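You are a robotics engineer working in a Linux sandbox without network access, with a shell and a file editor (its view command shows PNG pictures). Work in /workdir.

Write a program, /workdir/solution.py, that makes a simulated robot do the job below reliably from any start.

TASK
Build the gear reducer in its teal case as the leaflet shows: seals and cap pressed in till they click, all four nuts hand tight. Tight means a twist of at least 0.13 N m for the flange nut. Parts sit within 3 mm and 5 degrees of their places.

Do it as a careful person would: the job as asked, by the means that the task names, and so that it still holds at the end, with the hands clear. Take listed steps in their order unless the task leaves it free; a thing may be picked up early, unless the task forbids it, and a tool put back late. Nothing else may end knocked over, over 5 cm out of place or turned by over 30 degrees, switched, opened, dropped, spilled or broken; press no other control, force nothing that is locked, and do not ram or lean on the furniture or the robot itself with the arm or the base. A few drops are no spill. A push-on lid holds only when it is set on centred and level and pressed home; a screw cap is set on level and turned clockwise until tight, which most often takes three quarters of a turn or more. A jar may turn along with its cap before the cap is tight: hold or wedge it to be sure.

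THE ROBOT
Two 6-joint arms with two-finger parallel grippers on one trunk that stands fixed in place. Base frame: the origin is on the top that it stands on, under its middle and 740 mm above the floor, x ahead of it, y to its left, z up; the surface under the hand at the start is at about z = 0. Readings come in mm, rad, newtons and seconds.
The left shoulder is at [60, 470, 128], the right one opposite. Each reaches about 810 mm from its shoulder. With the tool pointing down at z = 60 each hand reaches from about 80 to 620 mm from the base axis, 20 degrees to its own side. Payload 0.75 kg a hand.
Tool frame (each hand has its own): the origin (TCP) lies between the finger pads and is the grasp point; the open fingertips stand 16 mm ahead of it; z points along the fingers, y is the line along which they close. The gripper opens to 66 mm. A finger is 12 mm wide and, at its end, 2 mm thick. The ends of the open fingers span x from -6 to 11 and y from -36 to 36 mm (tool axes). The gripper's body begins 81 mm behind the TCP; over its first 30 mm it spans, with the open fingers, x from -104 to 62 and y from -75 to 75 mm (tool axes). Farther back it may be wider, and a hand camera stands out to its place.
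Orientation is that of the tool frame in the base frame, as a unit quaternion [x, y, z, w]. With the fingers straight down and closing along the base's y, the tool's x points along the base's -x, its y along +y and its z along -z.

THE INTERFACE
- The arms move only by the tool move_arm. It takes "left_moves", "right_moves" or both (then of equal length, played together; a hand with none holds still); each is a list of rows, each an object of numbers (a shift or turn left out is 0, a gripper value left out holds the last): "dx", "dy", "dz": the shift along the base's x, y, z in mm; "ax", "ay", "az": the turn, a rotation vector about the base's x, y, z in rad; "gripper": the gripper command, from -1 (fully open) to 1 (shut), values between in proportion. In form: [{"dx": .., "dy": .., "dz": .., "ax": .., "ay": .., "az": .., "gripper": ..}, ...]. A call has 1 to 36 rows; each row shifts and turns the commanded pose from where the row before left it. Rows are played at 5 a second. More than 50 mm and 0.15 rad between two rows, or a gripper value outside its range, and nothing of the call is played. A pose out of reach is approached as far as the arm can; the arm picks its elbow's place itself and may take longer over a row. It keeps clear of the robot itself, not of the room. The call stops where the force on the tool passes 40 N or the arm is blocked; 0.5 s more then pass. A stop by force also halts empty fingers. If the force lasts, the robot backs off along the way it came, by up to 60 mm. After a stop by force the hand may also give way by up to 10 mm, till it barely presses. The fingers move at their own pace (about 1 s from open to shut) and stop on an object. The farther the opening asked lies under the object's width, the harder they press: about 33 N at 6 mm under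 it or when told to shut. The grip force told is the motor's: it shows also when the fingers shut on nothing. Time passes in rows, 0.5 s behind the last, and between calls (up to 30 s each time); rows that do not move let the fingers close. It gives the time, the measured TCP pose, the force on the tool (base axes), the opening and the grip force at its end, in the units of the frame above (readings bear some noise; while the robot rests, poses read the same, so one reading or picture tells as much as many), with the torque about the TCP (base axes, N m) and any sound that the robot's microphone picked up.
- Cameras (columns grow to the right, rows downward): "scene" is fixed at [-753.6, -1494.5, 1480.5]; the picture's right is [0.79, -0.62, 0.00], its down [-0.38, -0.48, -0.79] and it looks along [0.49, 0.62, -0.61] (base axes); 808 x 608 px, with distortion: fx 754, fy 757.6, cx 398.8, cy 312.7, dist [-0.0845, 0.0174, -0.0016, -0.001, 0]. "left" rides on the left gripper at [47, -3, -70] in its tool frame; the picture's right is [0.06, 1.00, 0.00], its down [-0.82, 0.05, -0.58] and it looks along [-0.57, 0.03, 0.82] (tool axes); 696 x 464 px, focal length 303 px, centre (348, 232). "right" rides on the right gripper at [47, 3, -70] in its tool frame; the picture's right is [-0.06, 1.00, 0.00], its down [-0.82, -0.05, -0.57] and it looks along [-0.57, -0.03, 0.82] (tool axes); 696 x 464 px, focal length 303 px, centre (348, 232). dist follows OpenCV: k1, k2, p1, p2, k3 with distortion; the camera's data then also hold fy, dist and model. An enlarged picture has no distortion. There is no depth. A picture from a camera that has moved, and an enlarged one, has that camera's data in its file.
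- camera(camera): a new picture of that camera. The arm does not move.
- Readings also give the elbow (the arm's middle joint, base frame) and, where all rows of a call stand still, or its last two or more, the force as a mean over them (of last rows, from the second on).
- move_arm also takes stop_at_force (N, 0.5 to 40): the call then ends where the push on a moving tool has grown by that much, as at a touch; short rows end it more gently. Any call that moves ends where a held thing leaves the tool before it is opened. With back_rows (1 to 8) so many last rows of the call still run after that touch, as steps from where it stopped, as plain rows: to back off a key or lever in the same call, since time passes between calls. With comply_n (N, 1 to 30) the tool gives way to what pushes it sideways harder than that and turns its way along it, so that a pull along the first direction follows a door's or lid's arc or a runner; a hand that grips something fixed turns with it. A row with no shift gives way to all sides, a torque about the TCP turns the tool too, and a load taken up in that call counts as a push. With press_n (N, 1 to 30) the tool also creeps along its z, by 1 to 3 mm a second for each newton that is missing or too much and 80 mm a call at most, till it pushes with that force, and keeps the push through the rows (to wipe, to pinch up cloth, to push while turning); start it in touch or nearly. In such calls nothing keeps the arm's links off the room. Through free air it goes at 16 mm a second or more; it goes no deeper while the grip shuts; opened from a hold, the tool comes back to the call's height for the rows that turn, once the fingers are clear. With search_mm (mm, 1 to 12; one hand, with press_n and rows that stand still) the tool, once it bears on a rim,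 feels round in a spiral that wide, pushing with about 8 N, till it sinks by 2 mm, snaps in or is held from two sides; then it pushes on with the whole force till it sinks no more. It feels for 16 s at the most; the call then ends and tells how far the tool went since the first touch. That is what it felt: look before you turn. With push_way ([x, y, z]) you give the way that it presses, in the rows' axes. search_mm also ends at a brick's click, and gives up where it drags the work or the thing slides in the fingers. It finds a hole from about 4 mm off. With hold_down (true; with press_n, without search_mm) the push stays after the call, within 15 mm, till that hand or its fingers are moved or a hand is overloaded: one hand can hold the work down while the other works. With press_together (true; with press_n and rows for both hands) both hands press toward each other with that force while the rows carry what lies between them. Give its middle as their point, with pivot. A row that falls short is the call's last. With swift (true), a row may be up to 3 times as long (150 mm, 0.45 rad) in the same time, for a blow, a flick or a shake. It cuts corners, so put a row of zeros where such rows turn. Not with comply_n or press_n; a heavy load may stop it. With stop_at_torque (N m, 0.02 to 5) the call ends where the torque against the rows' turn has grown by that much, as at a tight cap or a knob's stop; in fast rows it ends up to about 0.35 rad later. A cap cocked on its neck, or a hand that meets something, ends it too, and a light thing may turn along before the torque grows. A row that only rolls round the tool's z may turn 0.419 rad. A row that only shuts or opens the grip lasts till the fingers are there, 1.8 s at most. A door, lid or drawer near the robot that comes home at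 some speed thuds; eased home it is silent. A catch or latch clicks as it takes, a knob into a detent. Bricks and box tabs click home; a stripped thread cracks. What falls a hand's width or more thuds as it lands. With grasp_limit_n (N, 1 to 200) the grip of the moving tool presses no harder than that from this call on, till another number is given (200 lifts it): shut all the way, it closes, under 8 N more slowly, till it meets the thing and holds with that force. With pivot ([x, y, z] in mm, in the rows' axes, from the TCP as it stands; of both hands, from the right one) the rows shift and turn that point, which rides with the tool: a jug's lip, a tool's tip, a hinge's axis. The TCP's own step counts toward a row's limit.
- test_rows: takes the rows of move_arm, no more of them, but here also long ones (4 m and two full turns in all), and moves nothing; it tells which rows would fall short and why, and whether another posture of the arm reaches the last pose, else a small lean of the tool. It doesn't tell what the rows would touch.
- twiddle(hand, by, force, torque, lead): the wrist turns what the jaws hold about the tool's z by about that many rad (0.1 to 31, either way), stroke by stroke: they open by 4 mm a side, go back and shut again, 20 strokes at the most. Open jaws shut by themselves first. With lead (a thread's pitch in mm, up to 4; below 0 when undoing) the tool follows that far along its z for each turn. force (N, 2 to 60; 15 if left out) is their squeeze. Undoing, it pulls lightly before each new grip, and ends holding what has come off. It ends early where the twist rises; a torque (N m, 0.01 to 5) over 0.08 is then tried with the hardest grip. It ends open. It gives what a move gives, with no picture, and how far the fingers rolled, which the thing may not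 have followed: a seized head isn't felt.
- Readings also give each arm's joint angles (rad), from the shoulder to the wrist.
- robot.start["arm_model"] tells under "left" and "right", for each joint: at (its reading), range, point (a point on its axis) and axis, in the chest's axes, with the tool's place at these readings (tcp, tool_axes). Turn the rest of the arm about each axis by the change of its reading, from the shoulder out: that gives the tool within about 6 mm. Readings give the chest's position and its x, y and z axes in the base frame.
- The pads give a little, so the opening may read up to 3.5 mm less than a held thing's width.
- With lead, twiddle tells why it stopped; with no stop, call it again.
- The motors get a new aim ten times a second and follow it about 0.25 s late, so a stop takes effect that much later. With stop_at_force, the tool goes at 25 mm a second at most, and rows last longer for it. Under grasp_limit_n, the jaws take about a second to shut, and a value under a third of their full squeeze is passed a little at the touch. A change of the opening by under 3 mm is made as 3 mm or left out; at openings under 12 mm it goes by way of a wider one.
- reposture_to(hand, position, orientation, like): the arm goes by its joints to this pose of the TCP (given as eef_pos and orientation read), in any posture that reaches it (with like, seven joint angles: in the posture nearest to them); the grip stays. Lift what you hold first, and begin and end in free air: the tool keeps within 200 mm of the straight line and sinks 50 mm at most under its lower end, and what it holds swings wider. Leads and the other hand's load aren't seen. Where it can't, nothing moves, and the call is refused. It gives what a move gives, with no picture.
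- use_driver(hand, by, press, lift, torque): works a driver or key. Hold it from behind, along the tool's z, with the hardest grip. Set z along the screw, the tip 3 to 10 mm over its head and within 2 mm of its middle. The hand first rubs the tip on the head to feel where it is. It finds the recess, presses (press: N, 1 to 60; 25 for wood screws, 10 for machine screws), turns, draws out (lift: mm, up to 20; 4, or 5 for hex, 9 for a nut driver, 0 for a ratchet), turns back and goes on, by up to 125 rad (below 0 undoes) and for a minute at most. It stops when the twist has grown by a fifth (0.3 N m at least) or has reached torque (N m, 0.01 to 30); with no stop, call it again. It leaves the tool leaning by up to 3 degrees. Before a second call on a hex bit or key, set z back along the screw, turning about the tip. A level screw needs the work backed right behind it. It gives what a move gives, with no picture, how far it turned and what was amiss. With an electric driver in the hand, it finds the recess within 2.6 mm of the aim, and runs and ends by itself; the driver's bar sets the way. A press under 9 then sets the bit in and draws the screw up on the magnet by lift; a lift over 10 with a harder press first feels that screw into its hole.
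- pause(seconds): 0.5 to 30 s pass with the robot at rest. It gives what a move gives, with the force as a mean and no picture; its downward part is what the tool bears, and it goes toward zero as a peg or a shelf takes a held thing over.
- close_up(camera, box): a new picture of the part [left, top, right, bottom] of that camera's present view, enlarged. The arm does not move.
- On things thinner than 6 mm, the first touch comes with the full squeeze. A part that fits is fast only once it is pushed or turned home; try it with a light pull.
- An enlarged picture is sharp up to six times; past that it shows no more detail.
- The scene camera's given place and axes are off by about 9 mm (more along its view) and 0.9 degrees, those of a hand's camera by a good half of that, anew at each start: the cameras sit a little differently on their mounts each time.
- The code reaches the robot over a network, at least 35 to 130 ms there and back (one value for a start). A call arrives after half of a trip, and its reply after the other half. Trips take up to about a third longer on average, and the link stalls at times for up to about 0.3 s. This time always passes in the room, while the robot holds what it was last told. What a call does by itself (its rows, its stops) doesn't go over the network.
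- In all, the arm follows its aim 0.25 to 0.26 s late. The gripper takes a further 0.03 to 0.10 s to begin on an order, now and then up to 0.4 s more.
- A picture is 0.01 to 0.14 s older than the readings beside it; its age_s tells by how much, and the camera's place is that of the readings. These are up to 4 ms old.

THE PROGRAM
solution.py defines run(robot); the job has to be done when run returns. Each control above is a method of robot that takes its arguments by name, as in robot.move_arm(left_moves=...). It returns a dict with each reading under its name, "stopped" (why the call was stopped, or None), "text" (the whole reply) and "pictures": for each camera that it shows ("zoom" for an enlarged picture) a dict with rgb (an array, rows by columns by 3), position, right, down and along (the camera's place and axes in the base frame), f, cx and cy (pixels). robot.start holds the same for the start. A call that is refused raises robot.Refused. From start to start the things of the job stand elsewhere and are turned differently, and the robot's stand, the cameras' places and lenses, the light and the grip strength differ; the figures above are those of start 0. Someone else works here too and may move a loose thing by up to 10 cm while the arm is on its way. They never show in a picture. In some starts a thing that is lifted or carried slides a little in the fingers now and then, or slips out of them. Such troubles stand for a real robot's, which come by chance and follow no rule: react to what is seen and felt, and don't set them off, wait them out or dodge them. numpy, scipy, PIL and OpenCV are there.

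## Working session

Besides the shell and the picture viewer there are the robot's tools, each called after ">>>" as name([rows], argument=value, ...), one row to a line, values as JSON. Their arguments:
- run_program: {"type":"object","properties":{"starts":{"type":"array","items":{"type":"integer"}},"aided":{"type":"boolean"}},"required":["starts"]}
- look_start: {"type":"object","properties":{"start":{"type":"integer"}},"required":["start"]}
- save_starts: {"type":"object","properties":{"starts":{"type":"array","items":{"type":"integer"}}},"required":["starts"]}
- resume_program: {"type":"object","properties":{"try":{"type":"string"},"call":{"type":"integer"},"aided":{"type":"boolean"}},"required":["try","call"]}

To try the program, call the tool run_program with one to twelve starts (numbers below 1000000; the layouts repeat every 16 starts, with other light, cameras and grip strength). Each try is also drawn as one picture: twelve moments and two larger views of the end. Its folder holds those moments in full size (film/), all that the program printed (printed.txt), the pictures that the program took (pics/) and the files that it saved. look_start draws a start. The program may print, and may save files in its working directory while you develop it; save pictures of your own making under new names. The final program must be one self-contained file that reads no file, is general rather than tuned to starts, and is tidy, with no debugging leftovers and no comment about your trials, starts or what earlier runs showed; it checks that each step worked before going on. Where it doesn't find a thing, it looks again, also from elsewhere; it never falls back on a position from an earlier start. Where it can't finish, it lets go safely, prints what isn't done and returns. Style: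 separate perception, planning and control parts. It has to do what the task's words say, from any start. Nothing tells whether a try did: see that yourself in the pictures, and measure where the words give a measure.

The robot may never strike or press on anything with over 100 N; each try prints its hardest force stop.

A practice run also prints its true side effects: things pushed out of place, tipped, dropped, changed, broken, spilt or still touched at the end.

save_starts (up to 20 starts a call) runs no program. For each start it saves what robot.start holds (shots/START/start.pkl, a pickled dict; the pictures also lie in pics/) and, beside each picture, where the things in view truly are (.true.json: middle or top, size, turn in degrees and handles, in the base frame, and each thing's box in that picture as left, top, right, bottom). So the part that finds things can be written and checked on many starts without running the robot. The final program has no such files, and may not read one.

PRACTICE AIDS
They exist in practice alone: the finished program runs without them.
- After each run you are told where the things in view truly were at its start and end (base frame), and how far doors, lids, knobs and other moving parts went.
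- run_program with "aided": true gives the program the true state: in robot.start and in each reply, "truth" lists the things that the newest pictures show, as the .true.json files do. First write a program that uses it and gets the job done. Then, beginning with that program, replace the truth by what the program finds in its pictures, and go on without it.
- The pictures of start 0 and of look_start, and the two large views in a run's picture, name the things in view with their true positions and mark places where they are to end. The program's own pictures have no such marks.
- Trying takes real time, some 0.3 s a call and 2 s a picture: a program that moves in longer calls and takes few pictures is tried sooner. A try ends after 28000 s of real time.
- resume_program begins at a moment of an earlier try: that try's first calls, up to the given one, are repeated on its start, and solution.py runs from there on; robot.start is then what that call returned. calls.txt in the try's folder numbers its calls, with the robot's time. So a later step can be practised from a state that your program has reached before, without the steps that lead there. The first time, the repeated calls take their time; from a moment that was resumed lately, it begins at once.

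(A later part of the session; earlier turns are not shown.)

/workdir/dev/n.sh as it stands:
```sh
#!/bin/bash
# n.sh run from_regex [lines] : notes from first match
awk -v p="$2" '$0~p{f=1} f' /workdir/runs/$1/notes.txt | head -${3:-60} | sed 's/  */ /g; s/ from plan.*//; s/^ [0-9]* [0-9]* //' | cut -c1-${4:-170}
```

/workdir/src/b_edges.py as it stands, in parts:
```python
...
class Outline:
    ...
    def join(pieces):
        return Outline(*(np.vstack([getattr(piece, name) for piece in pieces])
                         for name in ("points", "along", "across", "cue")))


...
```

View /workdir/pics/a.png

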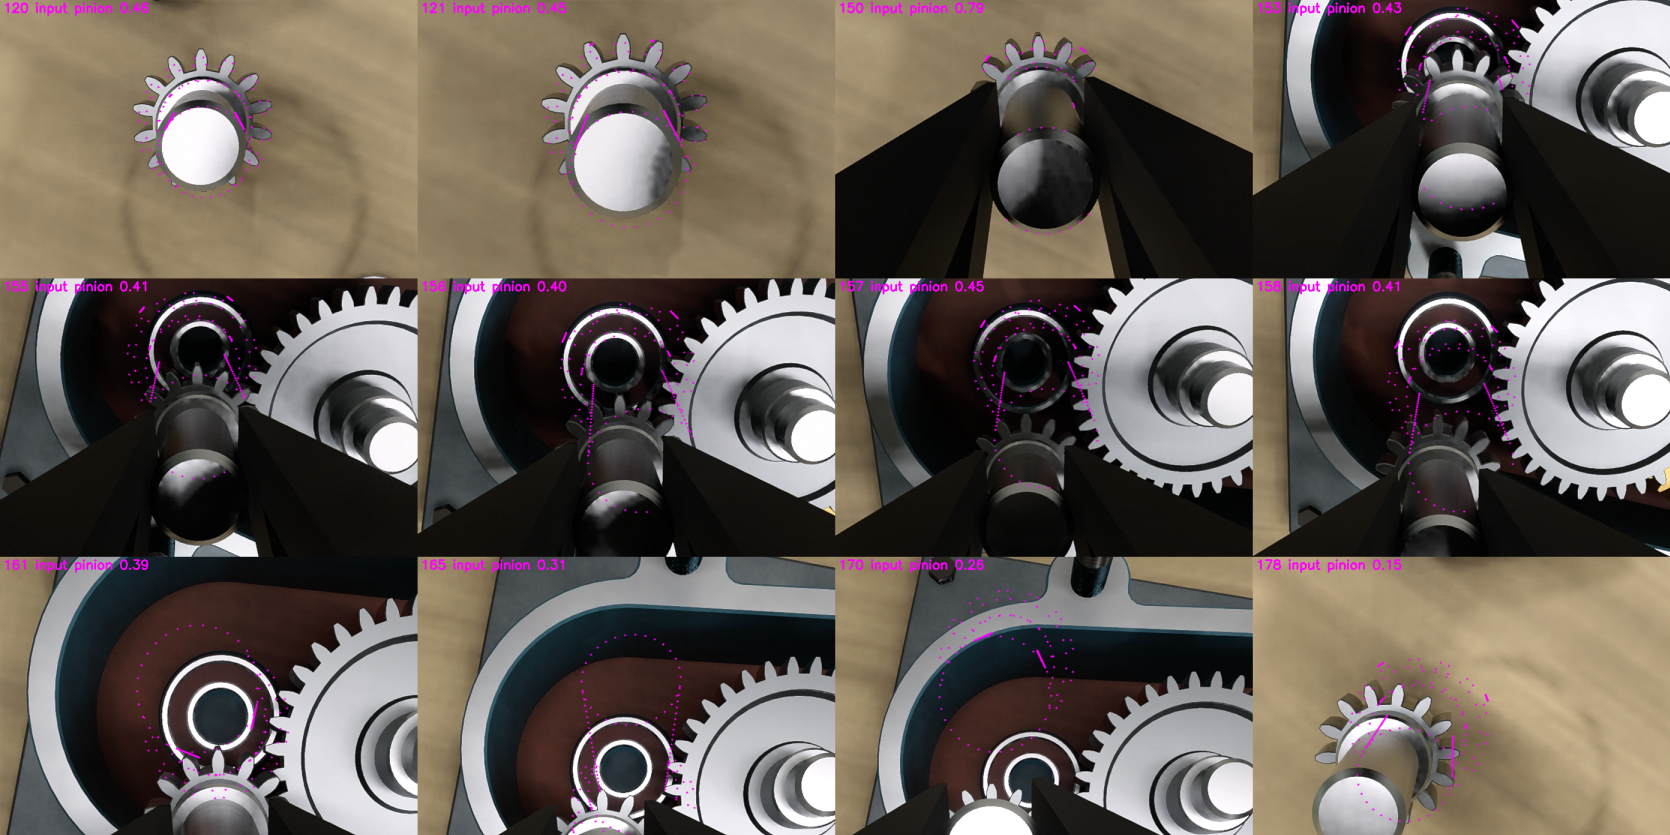

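```bash
cd /workdir; cat > dev/t_inh.py <<'E'
import re,glob,sys,numpy as np,collections
R=collections.defaultdict(list); S=collections.defaultdict(list)
for f in sorted(sum((glob.glob(f'/workdir/runs/{p}*/notes.txt') for p in sys.argv[1:]),[])):
    part=None; d=f.split('/')[-2]
    for l in open(f):
        m=re.search(r'PLAN ([a-z ]+) \[',l)
        if m: part=m.group(1)
        m=re.search(r'p(\d+) in hand ([\d.]+) (\d+) \[([^\]]*)\]',l)
        if m:
            c=np.array(m.group(4).split(),float); R[part].append((float(m.group(2)),np.linalg.norm(c[:3]),np.linalg.norm(c[3:]),d,int(m.group(1))))
        m=re.search(r'p(\d+) sight ([a-z ]+) ([\d.]+) ',l)
        if m: S[m.group(2)].append((float(m.group(3)),d,int(m.group(1))))
for p,L in R.items():
    s=np.array([x[0] for x in L]); print('%-14s n=%d share pct'%(p,len(L)),np.percentile(s,[0,2,10,50]).round(2),' big:',' '.join('%s/%d:%.2f,%.1fmm,%.0fd'%(x[3][1:].replace('_start','_'),x[4],x[0],x[1],x[2]) for x in L if (x[1]>2.8 or x[2]>4 or x[0]<.5) and not (x[3]=='050_start61' and p=='input pinion') and not (p=='gasket' and x[1]<2.8 and x[2]<6))[:900])
for p,L in S.items():
    s=np.array([x[0] for x in L]); print('SIGHT %-14s n=%d'%(p,len(L)),np.percentile(s,[0,2,10,50]).round(2),' '.join('%s/%d:%.2f'%(x[1][1:].replace('_start','_'),x[2],x[0]) for x in L if x[0]<.6))
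E
python dev/t_inh.py 045 048 050
```

```text
large bearing  n=147 share pct [0.66 0.68 0.72 0.8 ]  big: 45_47/47:0.85,3.3mm,1d 50_58/192:0.80,3.4mm,2d 50_67/186:0.76,3.7mm,1d
small bearing  n=329 share pct [0.26 0.67 0.73 0.81]  big: 48_51/180:0.27,1.7mm,5d 48_51/181:0.26,1.5mm,5d 48_51/182:0.33,1.7mm,4d 50_38/198:0.67,4.0mm,1d 50_60/66:0.83,5.1mm,5d
hollow shaft   n=75 share pct [0.62 0.64 0.68 0.81]  big: 50_54/77:0.82,3.3mm,2d
wheel          n=112 share pct [0.49 0.54 0.58 0.68]  big: 45_46/110:0.49,1.3mm,4d 48_46/141:0.57,3.5mm,8d
sleeve         n=92 share pct [0.67 0.68 0.73 0.86]  big: 48_36/102:0.95,2.3mm,6d 48_51/110:0.93,3.6mm,10d 50_55/98:1.00,2.5mm,10d
layshaft       n=87 share pct [0.56 0.58 0.63 0.69]  big: 45_33/111:0.58,3.8mm,4d 48_51/120:0.56,5.8mm,6d
input pinion   n=143 share pct [0.11 0.26 0.36 0.65]  big: 48_49/145:0.34,8.7mm,5d 48_49/146:0.35,3.9mm,1d 48_49/148:0.45,0.2mm,0d 48_49/150:0.48,8.0mm,5d 48_50/122:0.60,3.1mm,3d 48_51/129:0.76,4.2mm,1d 48_54/154:0.69,4.0mm,2d 48_54/194:0.61,5.8mm,4d 48_54/198:0.47,0.7mm,1d 48_54/231:0.47,0.8mm,1d 48_54/237:0.46,9.7mm,5d 50_38/148:0.49,0.7mm,1d 50_54/125:0.71,8.6mm,5d 50_58/160:0.71,3.3mm,2d 50_58/161:0.64,3.0mm,2d 50_58/163:0.54,6.3mm,5d 50_58/166:0.58,5.4mm,4d
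gasket         n=183 share pct [0.27 0.47 0.52 0.63]  big: 48_49/156:0.57,3.7mm,4d 50_61/245:0.50,4.2mm,4d 50_67/170:0.45,9.3mm,7d 50_67/171:0.27,7.4mm,24d
cover          n=75 share pct [0.57 0.61 0.65 0.7 ]  big: 45_44/137:0.62,2.1mm,6d 50_54/173:0.69,2.7mm,8d 50_67/177:0.68,1.4mm,4d
small seal     n=77 share pct [0.5  0.54 0.78 0.84]  big: 48_47/203:0.50,4.4mm,5d 48_47/204:0.62,3.9mm,15d
cap            n=127 share pct [0.83 0.84 0.88 0.94]  big: 48_49/285:0.96,3.0mm,1d
large seal     n=71 share pct [0.58 0.59 0.61 0.65]  big: 45_32/232:0.60,0.7mm,6d 48_46/263:0.60,2.0mm,8d 48_46/268:0.68,2.2mm,19d 48_48/212:0.90,3.4mm,4d 48_50/207:0.73,4.0mm,3d 48_51/219:0.65,1.6mm,5d 48_51/221:0.94,4.3mm,24d 50_55/215:0.94,3.2mm,2d
nut            n=64 share pct [0.85 0.86 0.91 0.95]  big: 45_43/286:0.88,2.6mm,9d
SIGHT large bearing  n=101 [0.   0.75 0.8  0.84] 50_58/45:0.00
SIGHT small bearing  n=241 [0.   0.39 0.77 0.83] 45_32/63:0.00 45_47/256:0.39 45_47/289:0.41 45_47/322:0.40 45_47/355:0.39 48_46/64:0.00 50_38/56:0.01 50_57/55:0.00
SIGHT hollow shaft   n=52 [0.67 0.67 0.72 0.77] 
SIGHT wheel          n=60 [0.54 0.55 0.63 0.69] 45_44/84:0.59 48_50/85:0.59 48_56/85:0.54 50_53/91:0.54
SIGHT sleeve         n=62 [0.66 0.72 0.81 0.89] 
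SIGHT layshaft       n=50 [0.56 0.59 0.67 0.71] 50_67/142:0.56 50_67/143:0.59
SIGHT input pinion   n=73 [0.15 0.31 0.62 0.75] 48_54/152:0.50 48_54/157:0.32 48_54/202:0.30 48_54/241:0.32 50_61/120:0.46 50_61/121:0.45 50_61/178:0.15
SIGHT gasket         n=46 [0.81 0.82 0.9  0.93] 
SIGHT cover          n=48 [0.67 0.68 0.7  0.75] 
SIGHT small seal     n=49 [0.49 0.53 0.92 0.96] 50_54/218:0.49 50_54/219:0.53 50_54/220:0.59
SIGHT cap            n=48 [0.81 0.81 0.84 0.93] 
SIGHT large seal     n=56 [0.   0.   0.58 0.93] 45_46/233:0.00 45_46/260:0.00 45_46/299:0.59 45_46/301:0.58 45_46/302:0.58 45_46/303:0.00 50_61/317:0.00
SIGHT nut            n=43 [0.79 0.83 0.86 0.91] 
```

View /workdir/runs/050_start67/film.png

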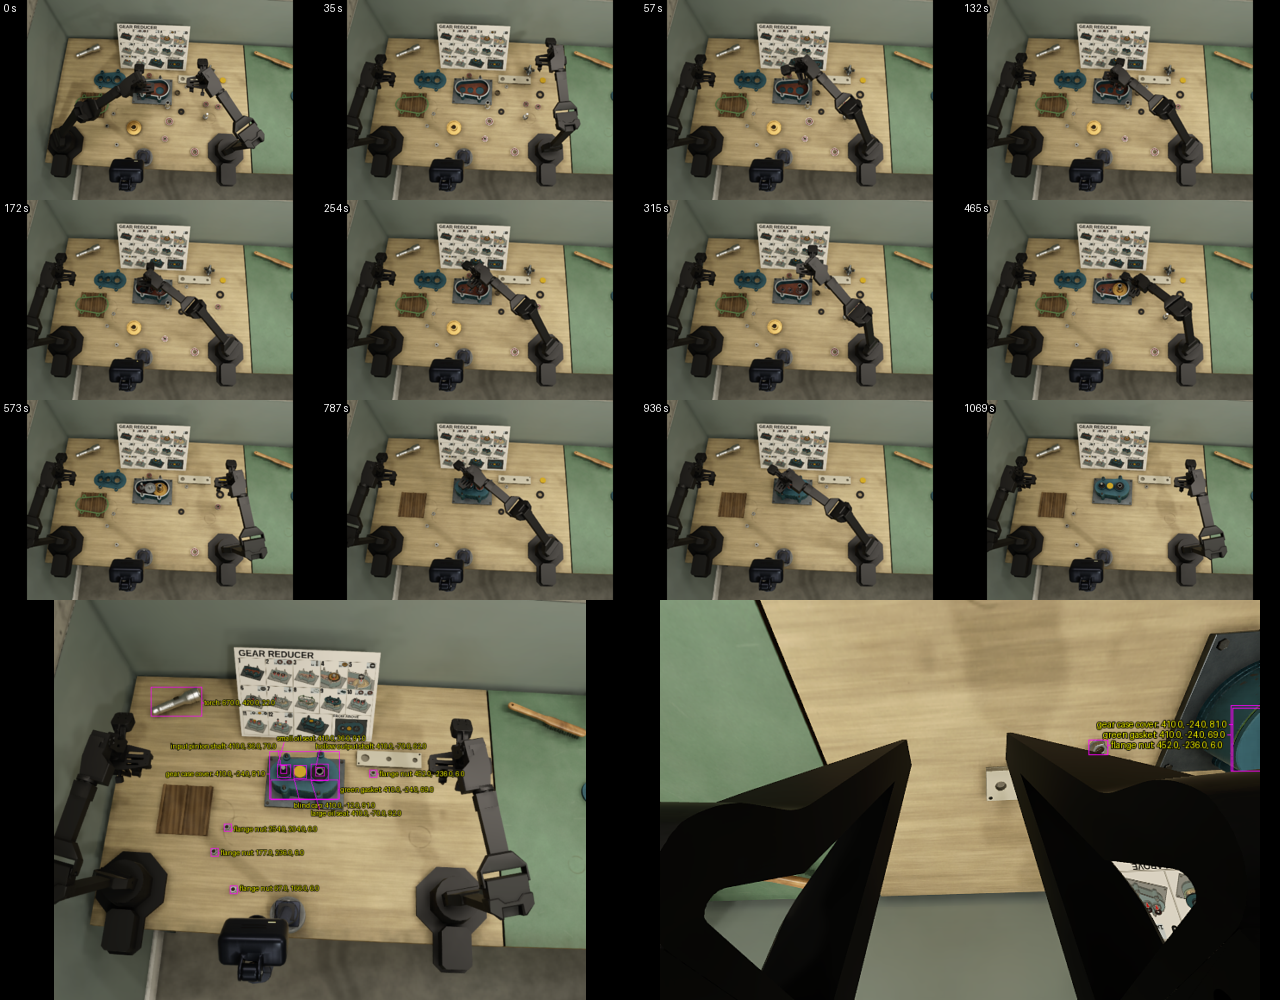

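```bash
cd /workdir; wc -l src/*.py; cat dev/b.sh dev/build.sh; dev/n.sh 050_start67 "CHECKPOINT gasket" 60 260
```

```text
   124 src/a_geometry.py
   112 src/b_edges.py
    61 src/c_arm.py
    68 src/d_shapes.py
   404 src/d_zparts.py
   188 src/e_vision.py
    83 src/f_calibration.py
   182 src/g_scene.py
   164 src/g_survey.py
   271 src/h_plan.py
   273 src/k_hand.py
   115 src/l_cell.py
   444 src/m_skills.py
   216 src/n_job.py
  2705 total
#!/bin/bash
# dev build: src + devtools + experiment
cd /workdir; dev/build.sh dev/devtools.py "$@" && python3 -m pyflakes solution.py 2>/dev/null | grep -v 'redefinition\|imported but' | head
#!/bin/bash
# usage: build.sh [extra files appended]
cd /workdir
cat src/*.py "$@" > solution.py
python3 -m py_compile solution.py && wc -l solution.py
1390 567 c397 p159 CHECKPOINT gasket 397
1390 567 c397 p159 PLAN gasket [301.65 355.79 11.21] left 0 [ 8. 0. -97.25 -97.25] 24 True
1396 578 c401 p160 sight gasket 0.96 [-0.92 0.44 -1.42 -0.17 -0.14 0.07]
1398 580 c404 p161 sight gasket 0.93 [-0.07 0.19 -0.18 -0.04 -0.05 0.03]
1400 583 c406 p161 at grasp [-0.94 0.48 -0. 0.1 0.28 -0.32]
1401 586 c408 p161 pinch 0.3 7.6 0.1
1403 588 c410 p161 pinch 0.3 7.3 0.3
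1404 590 c412 p161 pinch 0.3 7.3 1.4
1404 590 c412 p161 gripped 7.3 7.5
1406 591 c414 p162 in hand 0.72 47 [-0.76 -0.61 0.19 -0.63 -0.3 -0. ] [-0.26 -0.64 -1.81 -1.05 -0.29 -0.35]
1413 598 c416 p163 in hand 0.57 37 [ 0.01 -0.22 1.28 0.55 0.07 -0.07] [-0.26 -0.86 -0.53 -0.49 -0.22 -0.42]
1414 598 c417 p164 case seen 0.44 264 [-0.92 0.14 1.2 -0.08 -0.05 0.07]
1415 600 c418 p164 go 53.5 [0. 0.] [ 0.61 2.08 52.89 0.01 -0.13 -0.36] [ 5.2 -6.4 2.3]
1417 600 c419 p165 in hand 0.57 37 [-0.13 0.12 -0.05 0.26 0.14 0.28] [-0.38 -0.74 -0.58 -0.23 -0.08 -0.14]
1418 600 c420 p166 case seen 0.55 314 [-0.76 0.11 -1.46 -0.07 0.01 -0.18]
1420 602 c421 p166 go 46.5 [0. 0.] [ 1.69 0.74 46.48 -0.35 -0.24 0.08] [ 4.1 -6.2 1.1]
1421 604 c422 p166 go 44.0 [0. 0.] [ 0.01 -0.08 43.27 -0.35 -0.24 0.08] [ 4.4 -6.9 1.5]
1422 605 c423 p166 go 38.0 [0. 0.] [-0.71 0.58 39.32 -0.26 -0.17 -0.08] [ 4.3 -6.1 1.4]
1423 605 c424 p167 in hand 0.69 44 [ 0.56 0.07 -0.15 0.34 -0.18 -0.16] [ 0.17 -0.67 -0.72 0.11 -0.26 -0.3 ]
1423 605 c424 p167 centre 0 1.302585411451683 39.3848831960761
1424 607 c425 p167 go 44.3 [0. 0.] [-1.29 0.9 46.17 -0.25 -0.14 -0.11] [-1.3 1.3 -1.4]
1425 608 c426 p167 go 38.3 [0. 0.] [-1.16 0.06 41.51 -0.34 -0.21 -0.1 ] [ 2.5 -5.3 0.3]
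1426 608 c427 p168 in hand 0.62 42 [ 0.42 0.09 -0.19 -0.02 -0.05 -0.08] [ 0.59 -0.58 -0.91 0.09 -0.31 -0.38]
1426 608 c427 p168 centre 1 1.159954721843707 41.6367116846135
1427 610 c428 p168 go 44.5 [0. 0.] [-1.53 0.35 41.32 0.48 0.37 0.02] [-3.6 6.6 -2.1]
1428 612 c429 p168 go 38.5 [0. 0.] [-0.61 -0.09 34.56 0.39 0.3 0.03] [ 1.6 -3. 1.7]
1428 612 c430 p169 in hand 0.64 41 [-0.2 -0.1 -0.08 -0.35 -0.14 -0.04] [ 0.39 -0.68 -0.99 -0.25 -0.45 -0.42]
1428 612 c430 p169 centre 2 0.9633044326046287 34.665936914140545
1429 613 c431 p169 go 44.3 [0. 0.] [-1.13 0.55 42.04 0.23 0.3 0.09] [-3.8 4.8 -1.8]
1430 614 c432 p169 go 38.3 [0. 0.] [-0.21 0.29 33.57 0.14 0.23 0.1 ] [ 2.3 -3.2 1.1]
1431 614 c433 p170 in hand 0.45 42 [ 7.95 1.04 4.75 0.29 6.61 -1.06] [ 8.34 0.36 3.76 0.01 6.17 -1.47]
1431 614 c433 p170 centre 3 9.615332072762147 27.81917224282718
1433 617 c434 p170 go 43.5 [0. 0.] [ 4.35 4.22 42.37 0.58 -0.1 0.61] [ 5.4 -5. 0.4]
1434 618 c435 p170 go 37.5 [0. 0.] [ 4.15 1.67 38.9 -0.02 -0.33 0.23] [ 7.2 -3.9 0.5]
1435 618 c436 p171 in hand 0.27 30 [ 0.61 -6.01 -4.2 -0.8 23.79 0.38] [ 8.95 -5.65 -0.44 -1.12 29.95 -1.12]
1439 625 c441 p172 case seen 0.6 425 [-0.81 0.17 0.16 -0.08 0.13 -0.12]
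1440 625 c442 p173 INSPECT gasket 0.73 164 [ 0.01 -0.26 -0.09 -0.26 -0.28 0.01]
1440 625 c442 p173 TRUTH green gasket [ 1. -13.] t0 y-90.0 z[68.0, 70.0]
1440 625 c442 p173 CHECKPOINT cover 442
1440 625 c442 p173 PLAN cover [471.51 263.43 -0.36] left 0.0 [ 12. 0. -90. -90.] 31 True
1442 630 c445 p174 sight cover 0.76 [ 0.62 1.13 -0.75 -0.18 -0.15 -0. ]
1444 633 c448 p175 sight cover 0.72 [-0.28 -0.05 -0.18 -0.07 -0.02 -0.01]
1445 636 c450 p175 at grasp [-0.96 0.24 -0.75 -0.09 -0.06 0.16]
1447 638 c451 p175 gripped 45.8 45.6
1450 640 c453 p176 in hand 0.71 158 [ 0.18 -0.53 0.01 -0.05 -0.53 -0.48] [-0.61 -0.52 -0.48 -0.03 -0.38 -0.24]
1455 646 c455 p177 in hand 0.68 154 [ 1.33 -0.21 0.32 0.11 4.19 -0.01] [ 0.72 -0.73 -0.15 0.08 3.81 -0.25]
1456 646 c456 p178 case seen 0.0 0 [0. 0. 0. 0. 0. 0.]
1457 648 c457 p178 go 49.5 [0. 0.] [-1.9 0.32 52.37 -0.09 0.12 -0.06] [ 1. -0.7 -2. ]
1458 648 c458 p179 in hand 0.69 158 [-0.04 0.26 0.24 -0.18 -0.11 0.03] [ 0.68 -0.47 0.08 -0.11 3.7 -0.23]
1459 648 c459 p180 case seen 0.0 0 [0. 0. 0. 0. 0. 0.]
1460 650 c460 p180 go 42.5 [0. 0.] [ 0.61 0.09 41.05 -0.12 0.03 -0.06] [ 1.7 -2. -2.2]
1461 651 c461 p180 go 37.5 [0. 0.] [-0.25 0.9 32.69 0.2 0.37 0.06] [ 2.3 -1.8 -1.1]
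1462 652 c462 p180 low 30.0 [0. 0.] [ 0.23 -0.01 30.56 0.19 0.01 -0.22] [ 1.8 -2.3 -2.7] -1.6
1464 654 c463 p180 low 9.5 [0. 0.] [-0.55 0.29 4.77 0.67 0.21 0. ] [ 4.2 -4.2 -1.6] -0.5
1468 656 c464 p180 low 2.0 [0. 0.] [-0.29 0.02 -1.25 0.59 0.1 -0.31] [ 3.3 -3.1 1.4] 2.5
1468 656 c464 p180 ENTERED 0
1476 662 c469 p181 case seen 0.7 535 [ 0.03 -0.08 -0.13 0. -0.16 0.03]
1480 662 c470 p182 INSPECT cover 0.66 230 [ 0.35 -0.1 -0.2 -0.16 0.07 -0.19]
1480 662 c470 p182 TRUTH gear case cover [ 2. -13.] t0 y-90.0 z[70.0, 93.0]
1480 662 c470 p182 CHECKPOINT large bearing in the cover 470
```

```bash
cd /workdir; cat src/m_skills.py
```

```text
# ======================================================================================
# CONTROL: carrying parts
# ======================================================================================

# Where a part is tried, one after the other, when it does not enter its seat.
PECKS = np.vstack([np.zeros((3, 3)), (0.5 + 0.1 * np.arange(15))[:, None] * radial(2.4 * np.arange(15))])
# By how much the opening that is asked exceeds the gasket's width, pinch after pinch. Any less may buckle it.
LIGHT_PINCHES = (0.3,) * 15 + (0.2,) * 10 + (0.1,) * 15


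def around(points, margin):
    return np.vstack([points + margin * way for way in (X, -X, Y, -Y)])


def case_offset(view, bench):
    """The small motion that takes the case to where it appears from the arm's present posture."""
    fit = measure_assembly(view, bench)
    note("case seen", round(fit.share, 2), fit.matched, deg(difference(fit.pose, bench.case.pose)))
    return fit.pose @ inverse(bench.case.pose) if fit.share > 0.35 and fit.matched > 60 else np.eye(4)


class Carrier:
    """A hand that takes one part to a seat."""

    def __init__(self, cell, bench, hold):
        self.bench, self.hold = bench, hold
        self.item, self.part, self.seat, self.grip = hold.item, hold.item.part, hold.seat, hold.grip
        self.hand = cell.take(hold.side)
        self.grasp, self.spin = hold.grasp, hold.set_down - hold.taken
        self.in_hand, self.holding = inverse(self.grasp), False
        self.target, self.offset, self.aside = None, np.eye(4), np.zeros(3)

    @property
    def pose(self):
        return self.hand.tool @ self.in_hand

    @property
    def pads(self):
        """The point of the part that lies between the fingertips."""
        return carry(self.grasp, FINGERTIPS)

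    # ---- picking up

    @property
    def at_part(self):
        return self.item.pose @ self.grasp

    def _over(self, height):
        """The tool's pose with its fingertips so far from touching the part."""
        return raised(self.at_part, (self.part.height - self.grip.low if self.item.upright else 18) + height)

    def _sight(self, reach):
        view = self.hand.look(around(self.item.hull, reach + 4))
        if self.bench.on_case(self.item):
            fit = measure_on_case(view, self.part, self.bench.uncovered(self.item), self.item.pose, 0)
        else:
            fit = measure_on_table(view, self.item, reach)
        note("sight", self.part.name, round(fit.share, 2), deg(difference(fit.pose, self.item.pose)))
        if fit.share < self.part.plain:
            raise Missing(f"the {self.part.name} is not where it was")
        if self.part in (PINION, LAYSHAFT):
            teeth_turned = heading((inverse(self.item.pose) @ fit.pose)[:3, 0])
            self.grasp, self.spin = pose(axes=turn(-teeth_turned * Z)) @ self.grasp, self.spin + teeth_turned
        self.item.pose = fit.pose

    def approach(self):
        """Goes over the part and measures it. Tells whether it stands as the plan took it to."""
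        self.hand.travel(within_reach(self.hand.arm, self._over(35)), CLEAR_LEVEL, opening=WIDEST)
        self.hand.grip(WIDEST)
        planned = self.at_part
        self._sight(9)
        change = difference(self.at_part, planned)
        return length(change[:3]) < 8 and length(change[3:]) < rad(6)

    def _straddle(self):
        """Brings the open fingers round the part."""
        hand, grip = self.hand, self.grip
        for _ in range(4):
            if hand.move(self._over(14), pace=20):
                raise Trouble(f"the {hand.side} arm does not get to the {self.part.name}")
            hand.grip(WIDEST)
            self._sight(3)
            hand.move(self._over(5), pace=10, opening=grip.width + 2 * grip.room)
            hand.settle(self._over(5), sideways=1.5, upward=2.5)
            if hand.descend(self.at_part):
                return
            note("STALLED", deg(difference(hand.tool, self.at_part)))
        raise Missing(f"the fingers do not get round the {self.part.name}")

    def _pinch_lightly(self):
        """The fingers never stop quite where they are told, so they close anew until they just hold."""
        for margin in LIGHT_PINCHES:
            self.hand.grip(self.grip.width + 6.5)
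            self.hand.grip(self.grip.width + margin)
            note("pinch", margin, self.hand.opening, self.hand.squeeze)
            if self.hand.squeeze > 1.1 and self.hand.opening < self.grip.width + 0.3:
                return
        raise Slipped("the gasket is not between the fingers")

    def pick(self):
        hand = self.hand
        self._straddle()
        note("at grasp", deg(difference(hand.tool, self.at_part)))
        if self.part is GASKET:
            self._pinch_lightly()
        else:
            hand.grip(0)
        note("gripped", hand.opening, self.grip.width)
        self.in_hand = inverse(hand.tool) @ self.item.pose
        self.in_hand[1, 3] += (carry(inverse(self.grasp), self.pads) - carry(self.in_hand, self.pads))[1]
        self.holding = True
        self.check_grip()
        hand.rise(max(30.0, self.seat.pose[2, 3] + self.seat.entry + 15 - self.item.place[2]) if self.bench.on_case(self.item) else 30.0)

    @property
    def has_part(self):
        return self.holding and -5 < self.hand.opening - self.grip.width < 3

    def check_grip(self):
        if not self.has_part:
            raise Slipped(f"the {self.part.name} is not between the fingers")

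    def measure(self):
        """Measures the part in the fingers."""
        self.check_grip()
        view = self.hand.look(around(carry(self.pose, self.part.hull), 7))
        fit = measure_in_hand(view, self.part, self.pose, self.part is GASKET or self.hold.slant[1] != 0)
        note("in hand", round(fit.share, 2), fit.matched, deg(difference(inverse(view.tool) @ fit.pose, self.in_hand)), deg(difference(inverse(view.tool) @ fit.pose, inverse(self.grasp))))
        if fit.share > 0.35:
            self.in_hand = inverse(view.tool) @ fit.pose
        elif self.part is GASKET:
            raise Slipped("the gasket is not between the fingers")

    # ---- setting down

    def _measure_case(self):
        if self.bench.on_case(Item(self.part, self.target)):
            view = self.hand.look()
            if self.part is not GASKET:
                view.hide(carry(self.pose, self.part.hull))
            self.offset = case_offset(view, self.bench)

    def _goal(self, height):
        return shifted(self.offset @ self.target, height * Z + self.aside) @ inverse(self.in_hand)

    @property
    def release(self):
        """The height at which the fingers have to let go. It is greater if they hold the part lower than planned."""
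        lower = (self.pads - carry(inverse(self.in_hand), FINGERTIPS))[2]
        return self.seat.release + (max(0.0, lower) if self.seat.release > 0 else 0.0)

    def _lower(self, height, pace, push):
        """Lowers the part to a height. Tells whether it got there without more than this push."""
        self.hand.lower(self._goal(height), self.in_hand[:3, 3], pace, push)
        note("   low %.1f" % height, self.aside[:2], deg(difference(self.pose, self.offset @ self.target)), self.hand.force, round(self.hand.push, 1))
        return self.height < height + 2 and self.hand.push < push

    def _go(self, height, **options):
        """Moves the part to a height above its seat."""
        self.hand.move(self._goal(height), point=self.in_hand[:3, 3], **options)
        note("   go %.1f" % height, self.aside[:2], deg(difference(self.pose, self.offset @ self.target)), self.hand.force)

    @property
    def height(self):
        return (self.pose - self.offset @ self.target)[2, 3]

    @property
    def off_centre(self):
        """How far sideways the part's worst point is from where it is to go."""
        ends = self.part.hull[self.part.hull[:, 2] < 1] if self.seat.keyed else np.zeros((1, 3))
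        return np.linalg.norm((carry(self.pose, ends) - carry(self.offset @ self.target, ends))[:, :2], axis=1).max()

    def bring(self, target, entry):
        """Carries the part to just above the height at which it meets its seat."""
        hand = self.hand
        self.target, self.offset, self.aside = target, np.eye(4), np.zeros(3)
        self.measure()
        hang = max((tool[2, 3] - carry(tool @ self.in_hand, self.part.hull)[:, 2].min() for tool in (hand.tool, self._goal(0))))
        hand.travel(within_reach(hand.arm, self._goal(entry + 60)), CLEAR_LEVEL - TIP + hang,
                    pace=20 if self.part.radius > 30 else 35)
        for height, pace in ((entry + 16, 12), (entry + 9, 8)):
            self.measure()
            self._measure_case()
            self._go(height, pace=pace)

    def _slide_in(self, start):
        """Lowers the part from a height, lightly at each rim, until it is in or catches. Tells whether it is in."""
        for rim in (rim for rim in self.seat.rims if rim < start):
            if self.height > rim + 6.5:
                self._lower(rim + 4, pace=5, push=12)
            if not self._lower(max(rim - 3.5, self.release), pace=2.5, push=5) and self.height > rim - 4.5:
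                break
        else:
            if self.height > self.release + 1.2:
                self._lower(self.release, pace=4, push=9)
        return self.height < self.release + np.clip(self.seat.rims[-1] - 1.6 - self.release, 1.5, 3.5)

    def _feel_in(self):
        """Slides the part in. Where it catches, it is lifted a little and tried at another place and turn."""
        seat, target = self.seat, self.target
        start, turns = seat.entry + 4, 0
        for attempt, self.aside in enumerate(PECKS):
            self.target = spun(target, seat.twists[turns % len(seat.twists)])
            if attempt or self.height > start + 2:
                self._go(start, pace=5, touch=start < seat.entry)
            if attempt:
                self.measure()
            if attempt % 6 == 5:
                self._measure_case()
            if self._slide_in(start):
                note("ENTERED", attempt)
                return
            caught = min((rim for rim in seat.rims if rim > self.height - 3), default=seat.entry)
            start = 4 + (seat.entry if caught > seat.entry - 10 else caught)
            turns += caught < seat.rims[-1] + 10
        raise Trouble(f"the {self.part.name} does not enter its place")

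    def _centre(self):
        """Sets the part at the height of its release again and again until it stands well centred there."""
        for attempt in range(14):
            self._go(self.release + 6, pace=5)
            self._go(self.release, pace=3, touch=True)
            self.measure()
            note("centre", attempt, self.off_centre, self.height)
            if self.off_centre < 0.8 + 0.05 * attempt and self.height < self.release + 2.5 + 0.15 * attempt:
                return
        raise Trouble(f"the {self.part.name} does not come to stand over its place")

    def insert(self):
        seat = self.seat
        self.bring(spun(seat.pose, self.spin), seat.entry)
        if seat.by_eye:
            self._centre()
        elif seat.rims:
            self._feel_in()
        else:
            self._lower(seat.release, pace=3, push=5)

    def let_go(self):
        """Opens as far as there is room and lifts the fingers clear. The part is then taken to be at its target."""
        hand, grip = self.hand, self.grip
        clearance = self.bench.clearance([self.item])
        fitting = (gap for gap in np.arange(grip.ease, 2, -1) if clearance(carry(hand.tool, hand_points(grip.width + 2 * gap))) > 1)
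        opening = grip.width + 2 * next(fitting, 2.0)
        for _ in range(4):
            if hand.grip(opening) > grip.width + 1.5:
                break
            note("WEDGED", hand.opening)
            hand.rise(3)
        self.holding, self.item.pose = False, self.target
        self.withdraw()
        if grip.aside:
            self._strip()

    def _strip(self):
        """A ring that has stayed on the finger in its bore is taken down again, and the finger is opened against its seat."""
        for _ in range(3):
            view = self.hand.look(around(carry(self.pose, self.part.hull), 7))
            fit = measure_in_hand(view, self.part, self.pose, True)
            note("clings?", round(fit.share, 2))
            if fit.share < 0.55:
                return
            self.in_hand = inverse(view.tool) @ fit.pose
            self._go(self.seat.entry + 6, pace=8)
            self._lower(self.release, pace=3, push=8)
            self.hand.grip(self.hand.opening + 5)
            self.withdraw()

    def withdraw(self):
        self.hand.rise(max(30.0, self.item.hull[:, 2].max() + 30 - self.hand.aim[2, 3],
                           self.bench.on_case(self.item) * (STUD_TOP + 25 - self.hand.aim[2, 3])))

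    def leave(self):
        """Goes up and away after the part has been lost."""
        self.holding = False
        self.hand.grip(self.grip.width + 6)
        self.hand.rise(max(20.0, CLEAR_LEVEL - self.hand.aim[2, 3]))

    def put_back(self):
        """Lifts the part out of wherever it is and sets it down where it came from."""
        self.hand.rise(max(10.0, STUD_TOP + 25 - self.pose[2, 3]))
        try:
            self.bring(self.item.pose, 0)
        except Trouble:
            self.check_grip()
            self.target, self.offset = raised(self.pose, -self.pose[2, 3]), np.eye(4)
        self._lower(0, pace=3, push=5)
        self.let_go()


# ======================================================================================
# CONTROL: checking, pressing and tightening
# ======================================================================================


def inspect(cell, bench, item, highest):
    """Where a part that should be at its place in the case truly is, or None if it is not seen there from any side."""
    for swing in (0.0, 0.9, -0.9):
        hand = cell.view_of(carry(item.pose, item.part.height * Z), swing)
        offset = case_offset(hand.look(), bench)
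        view = hand.look(around(item.hull, 12))
        fit = measure_on_case(view, item.part, bench.uncovered(item), offset @ item.pose, highest)
        note("INSPECT", item.part.name, round(fit.share, 2), fit.matched, deg(difference(fit.pose, offset @ item.pose)))
        note(tell(item.part))
        if fit.share > item.part.plain:
            return inverse(offset) @ fit.pose
    return None


def press(cell, bench, item, spans, force, avoid=None):
    """Presses on a part with both fingertips. Gives the pose in which it did."""
    plan = plan_press(bench, cell.arms, item, spans, avoid)
    if plan is None:
        raise Trouble(f"no hand gets at the {item.part.name} to press it")
    side, goal, span = plan
    hand, clicks = cell.take(side), cell.link.clicks
    hand.travel(within_reach(hand.arm, raised(goal, 60)), CLEAR_LEVEL, opening=WIDEST)
    goal = case_offset(hand.look(), bench) @ goal
    hand.move(raised(goal, 26), pace=15, opening=span)
    hand.move(raised(goal, 18), pace=8)
    hand.move(raised(goal, -2), pace=4, touch=True)
    note("touched", side, span, deg(difference(hand.tool, goal)), hand.force)
    hand.bear_down(force, clicks)
    hand.move(raised(goal, 25), raised(goal, 60), pace=12)
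    return goal


def find_key(cell, shaft):
    """Looks round the hollow shaft for its key, and turns the shaft's frame to it."""
    hand = cell.take("right")
    inward = heading(hand.arm.shoulder - shaft.place)

    def look_from(direction):
        facing = inward + np.clip(wrap(direction - inward), -2.7, 2.7) + np.pi
        stand = within_reach(hand.arm, pose(shaft.place + (shaft.part.height + 35) * Z, tool_axes(facing)))
        hand.travel(stand, stand[2, 3], opening=WIDEST)
        score, frame = measure_key(hand.look(around(carry(shaft.pose, [10 * Z, 75 * Z]), 22)), shaft.pose)
        note("key", round(score, 3), round(np.degrees(heading(frame[:3, 0])) + 90, 1))
        return score, frame

    for swing in rad([0, 80, 150, 40, -40, -80, -150, -115, 115]):
        score, frame = look_from(inward + swing)
        if score > 0.14:
            score, again = look_from(heading(frame[:3, 0]))
            change = heading((inverse(frame) @ again)[:3, 0])
            if score > 0.15 and abs(change) < rad(5):
                shaft.pose = spun(frame, change / 2)
                return
    raise Trouble("the hollow shaft's key is not seen")


class Fastener:
    """A hand that runs a nut down its stud, stroke by stroke, and tightens it."""
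    PITCH, FLAT, OPEN = 1.5, np.pi / 3, 30.0
    TIGHT = 0.25

    def __init__(self, cell, bench, nut, travel):
        self.grip, self.height = replace(NUT.grips[0], low=5.5), travel
        plan = plan_strokes(cell.arms, nut.place + travel * Z)
        if plan is None:
            raise Hopeless("no hand can turn a nut on one of the studs")
        side, self.lean, self.half = plan
        self.hand, self.foot = cell.take(side), nut.place
        self.outward = heading(self.foot - self.hand.arm.shoulder)
        self.flats = heading(nut.pose[:3, 0]) + self.grip.facings[0]
        self.hand.travel(within_reach(self.hand.arm, raised(self._at(self.outward), 55)), CLEAR_LEVEL, opening=WIDEST)
        self.foot = carry(case_offset(self.hand.look(), bench), self.foot)
        self.idle = 0.0             # the twist read while the nut turns freely
        self.turned = 0.0
        note("strokes", side, np.degrees([self.lean, self.half]))

    @property
    def facing(self):
        return self.outward + wrap(heading(self.hand.tool[:3, 1]) - np.pi / 2 - self.outward)

    def _at(self, facing, lower=0.0):
        return pose(self.foot + (self.height - lower) * Z) @ grasp_pose(self.grip, facing, self.lean)

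    def _arc(self, start, end, lower=0.0):
        count = int(abs(end - start) / 0.13) + 1
        return [self._at(start + (end - start) * share, lower * share) for share in np.arange(1, count + 1) / count]

    def _stroke_start(self):
        """The facing farthest anticlockwise at which the pads lie on two flats."""
        return self.flats + self.FLAT * np.floor((self.outward + self.half + 0.2 - self.flats) / self.FLAT)

    def _take_hold(self):
        """Swings the open fingers back round the nut and closes them on its flats."""
        hand = self.hand
        start, lower = self._stroke_start(), 0.0
        hand.move(*self._arc(self.facing, start))
        for _ in range(5):
            hand.settle(self._at(start, lower), sideways=1.5, tries=5)
            width = hand.grip(0)
            if 14 < width < 19.3:
                return start
            note("nut width", width, hand.above(self._at(start)))
            hand.grip(self.OPEN)
            lower += -1.5 if width > 19 else 2.5
            hand.move(self._at(start, lower - 3), self._at(start, lower), pace=4)
        raise Trouble("the fingers find no nut on the stud")

    def _twist(self):
        """Turns the gripped nut on in small steps. Tells whether it stands a tight nut's twist."""
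        start = self.facing
        for angle in start - 0.04 * np.arange(1, 12):
            self.hand.move(self._at(angle), touch=True)
            note("   twist", round(start - angle, 2), round(start - self.facing, 3), self.hand.torque, self.idle, self.hand.opening)
            if self.hand.torque[2] - self.idle > self.TIGHT:
                self.hand.move(self._at(self.facing), touch=True)
                return True
        return False

    def _stroke(self, start):
        """Turns the gripped nut on. Tells whether it has stopped and stands a tight nut's twist."""
        end = self.outward - self.half
        lower = self.PITCH * (start - end) / (2 * np.pi) + (2.0 if self.turned < 4 else 0)
        if self.hand.move(*self._arc(start, end, lower), touch=True, stop_at_torque=self.TIGHT):
            return self._twist()
        self.idle = self.hand.torque[2]
        return False

    def run(self):
        """Turns the nut until it is tight, and tries that once more with a new grip. Tells whether it got so."""
        hand, tight = self.hand, 0
        hand.move(raised(self._at(self._stroke_start()), 16), pace=20, opening=self.OPEN)
        hand.move(self._at(self._stroke_start()), pace=6)
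        try:
            while tight < 2 and self.turned < 55:
                start = self._take_hold()
                try:
                    tight = tight + 1 if (self._twist() if tight else self._stroke(start)) else 0
                except Slipped:
                    tight = 0
                self.flats, swept = self.facing, max(0.3, start - self.facing)
                self.height = max(0.0, self.height - self.PITCH * swept / (2 * np.pi))
                self.turned += swept
                note("turned %.1f" % self.turned, hand.tool[:3, 3] - self.foot, round(self.height, 1), hand.opening, hand.force, hand.torque, tight)
                hand.grip(self.OPEN)
            return tight == 2
        finally:
            hand.grip(self.OPEN)
            hand.rise(45)
```

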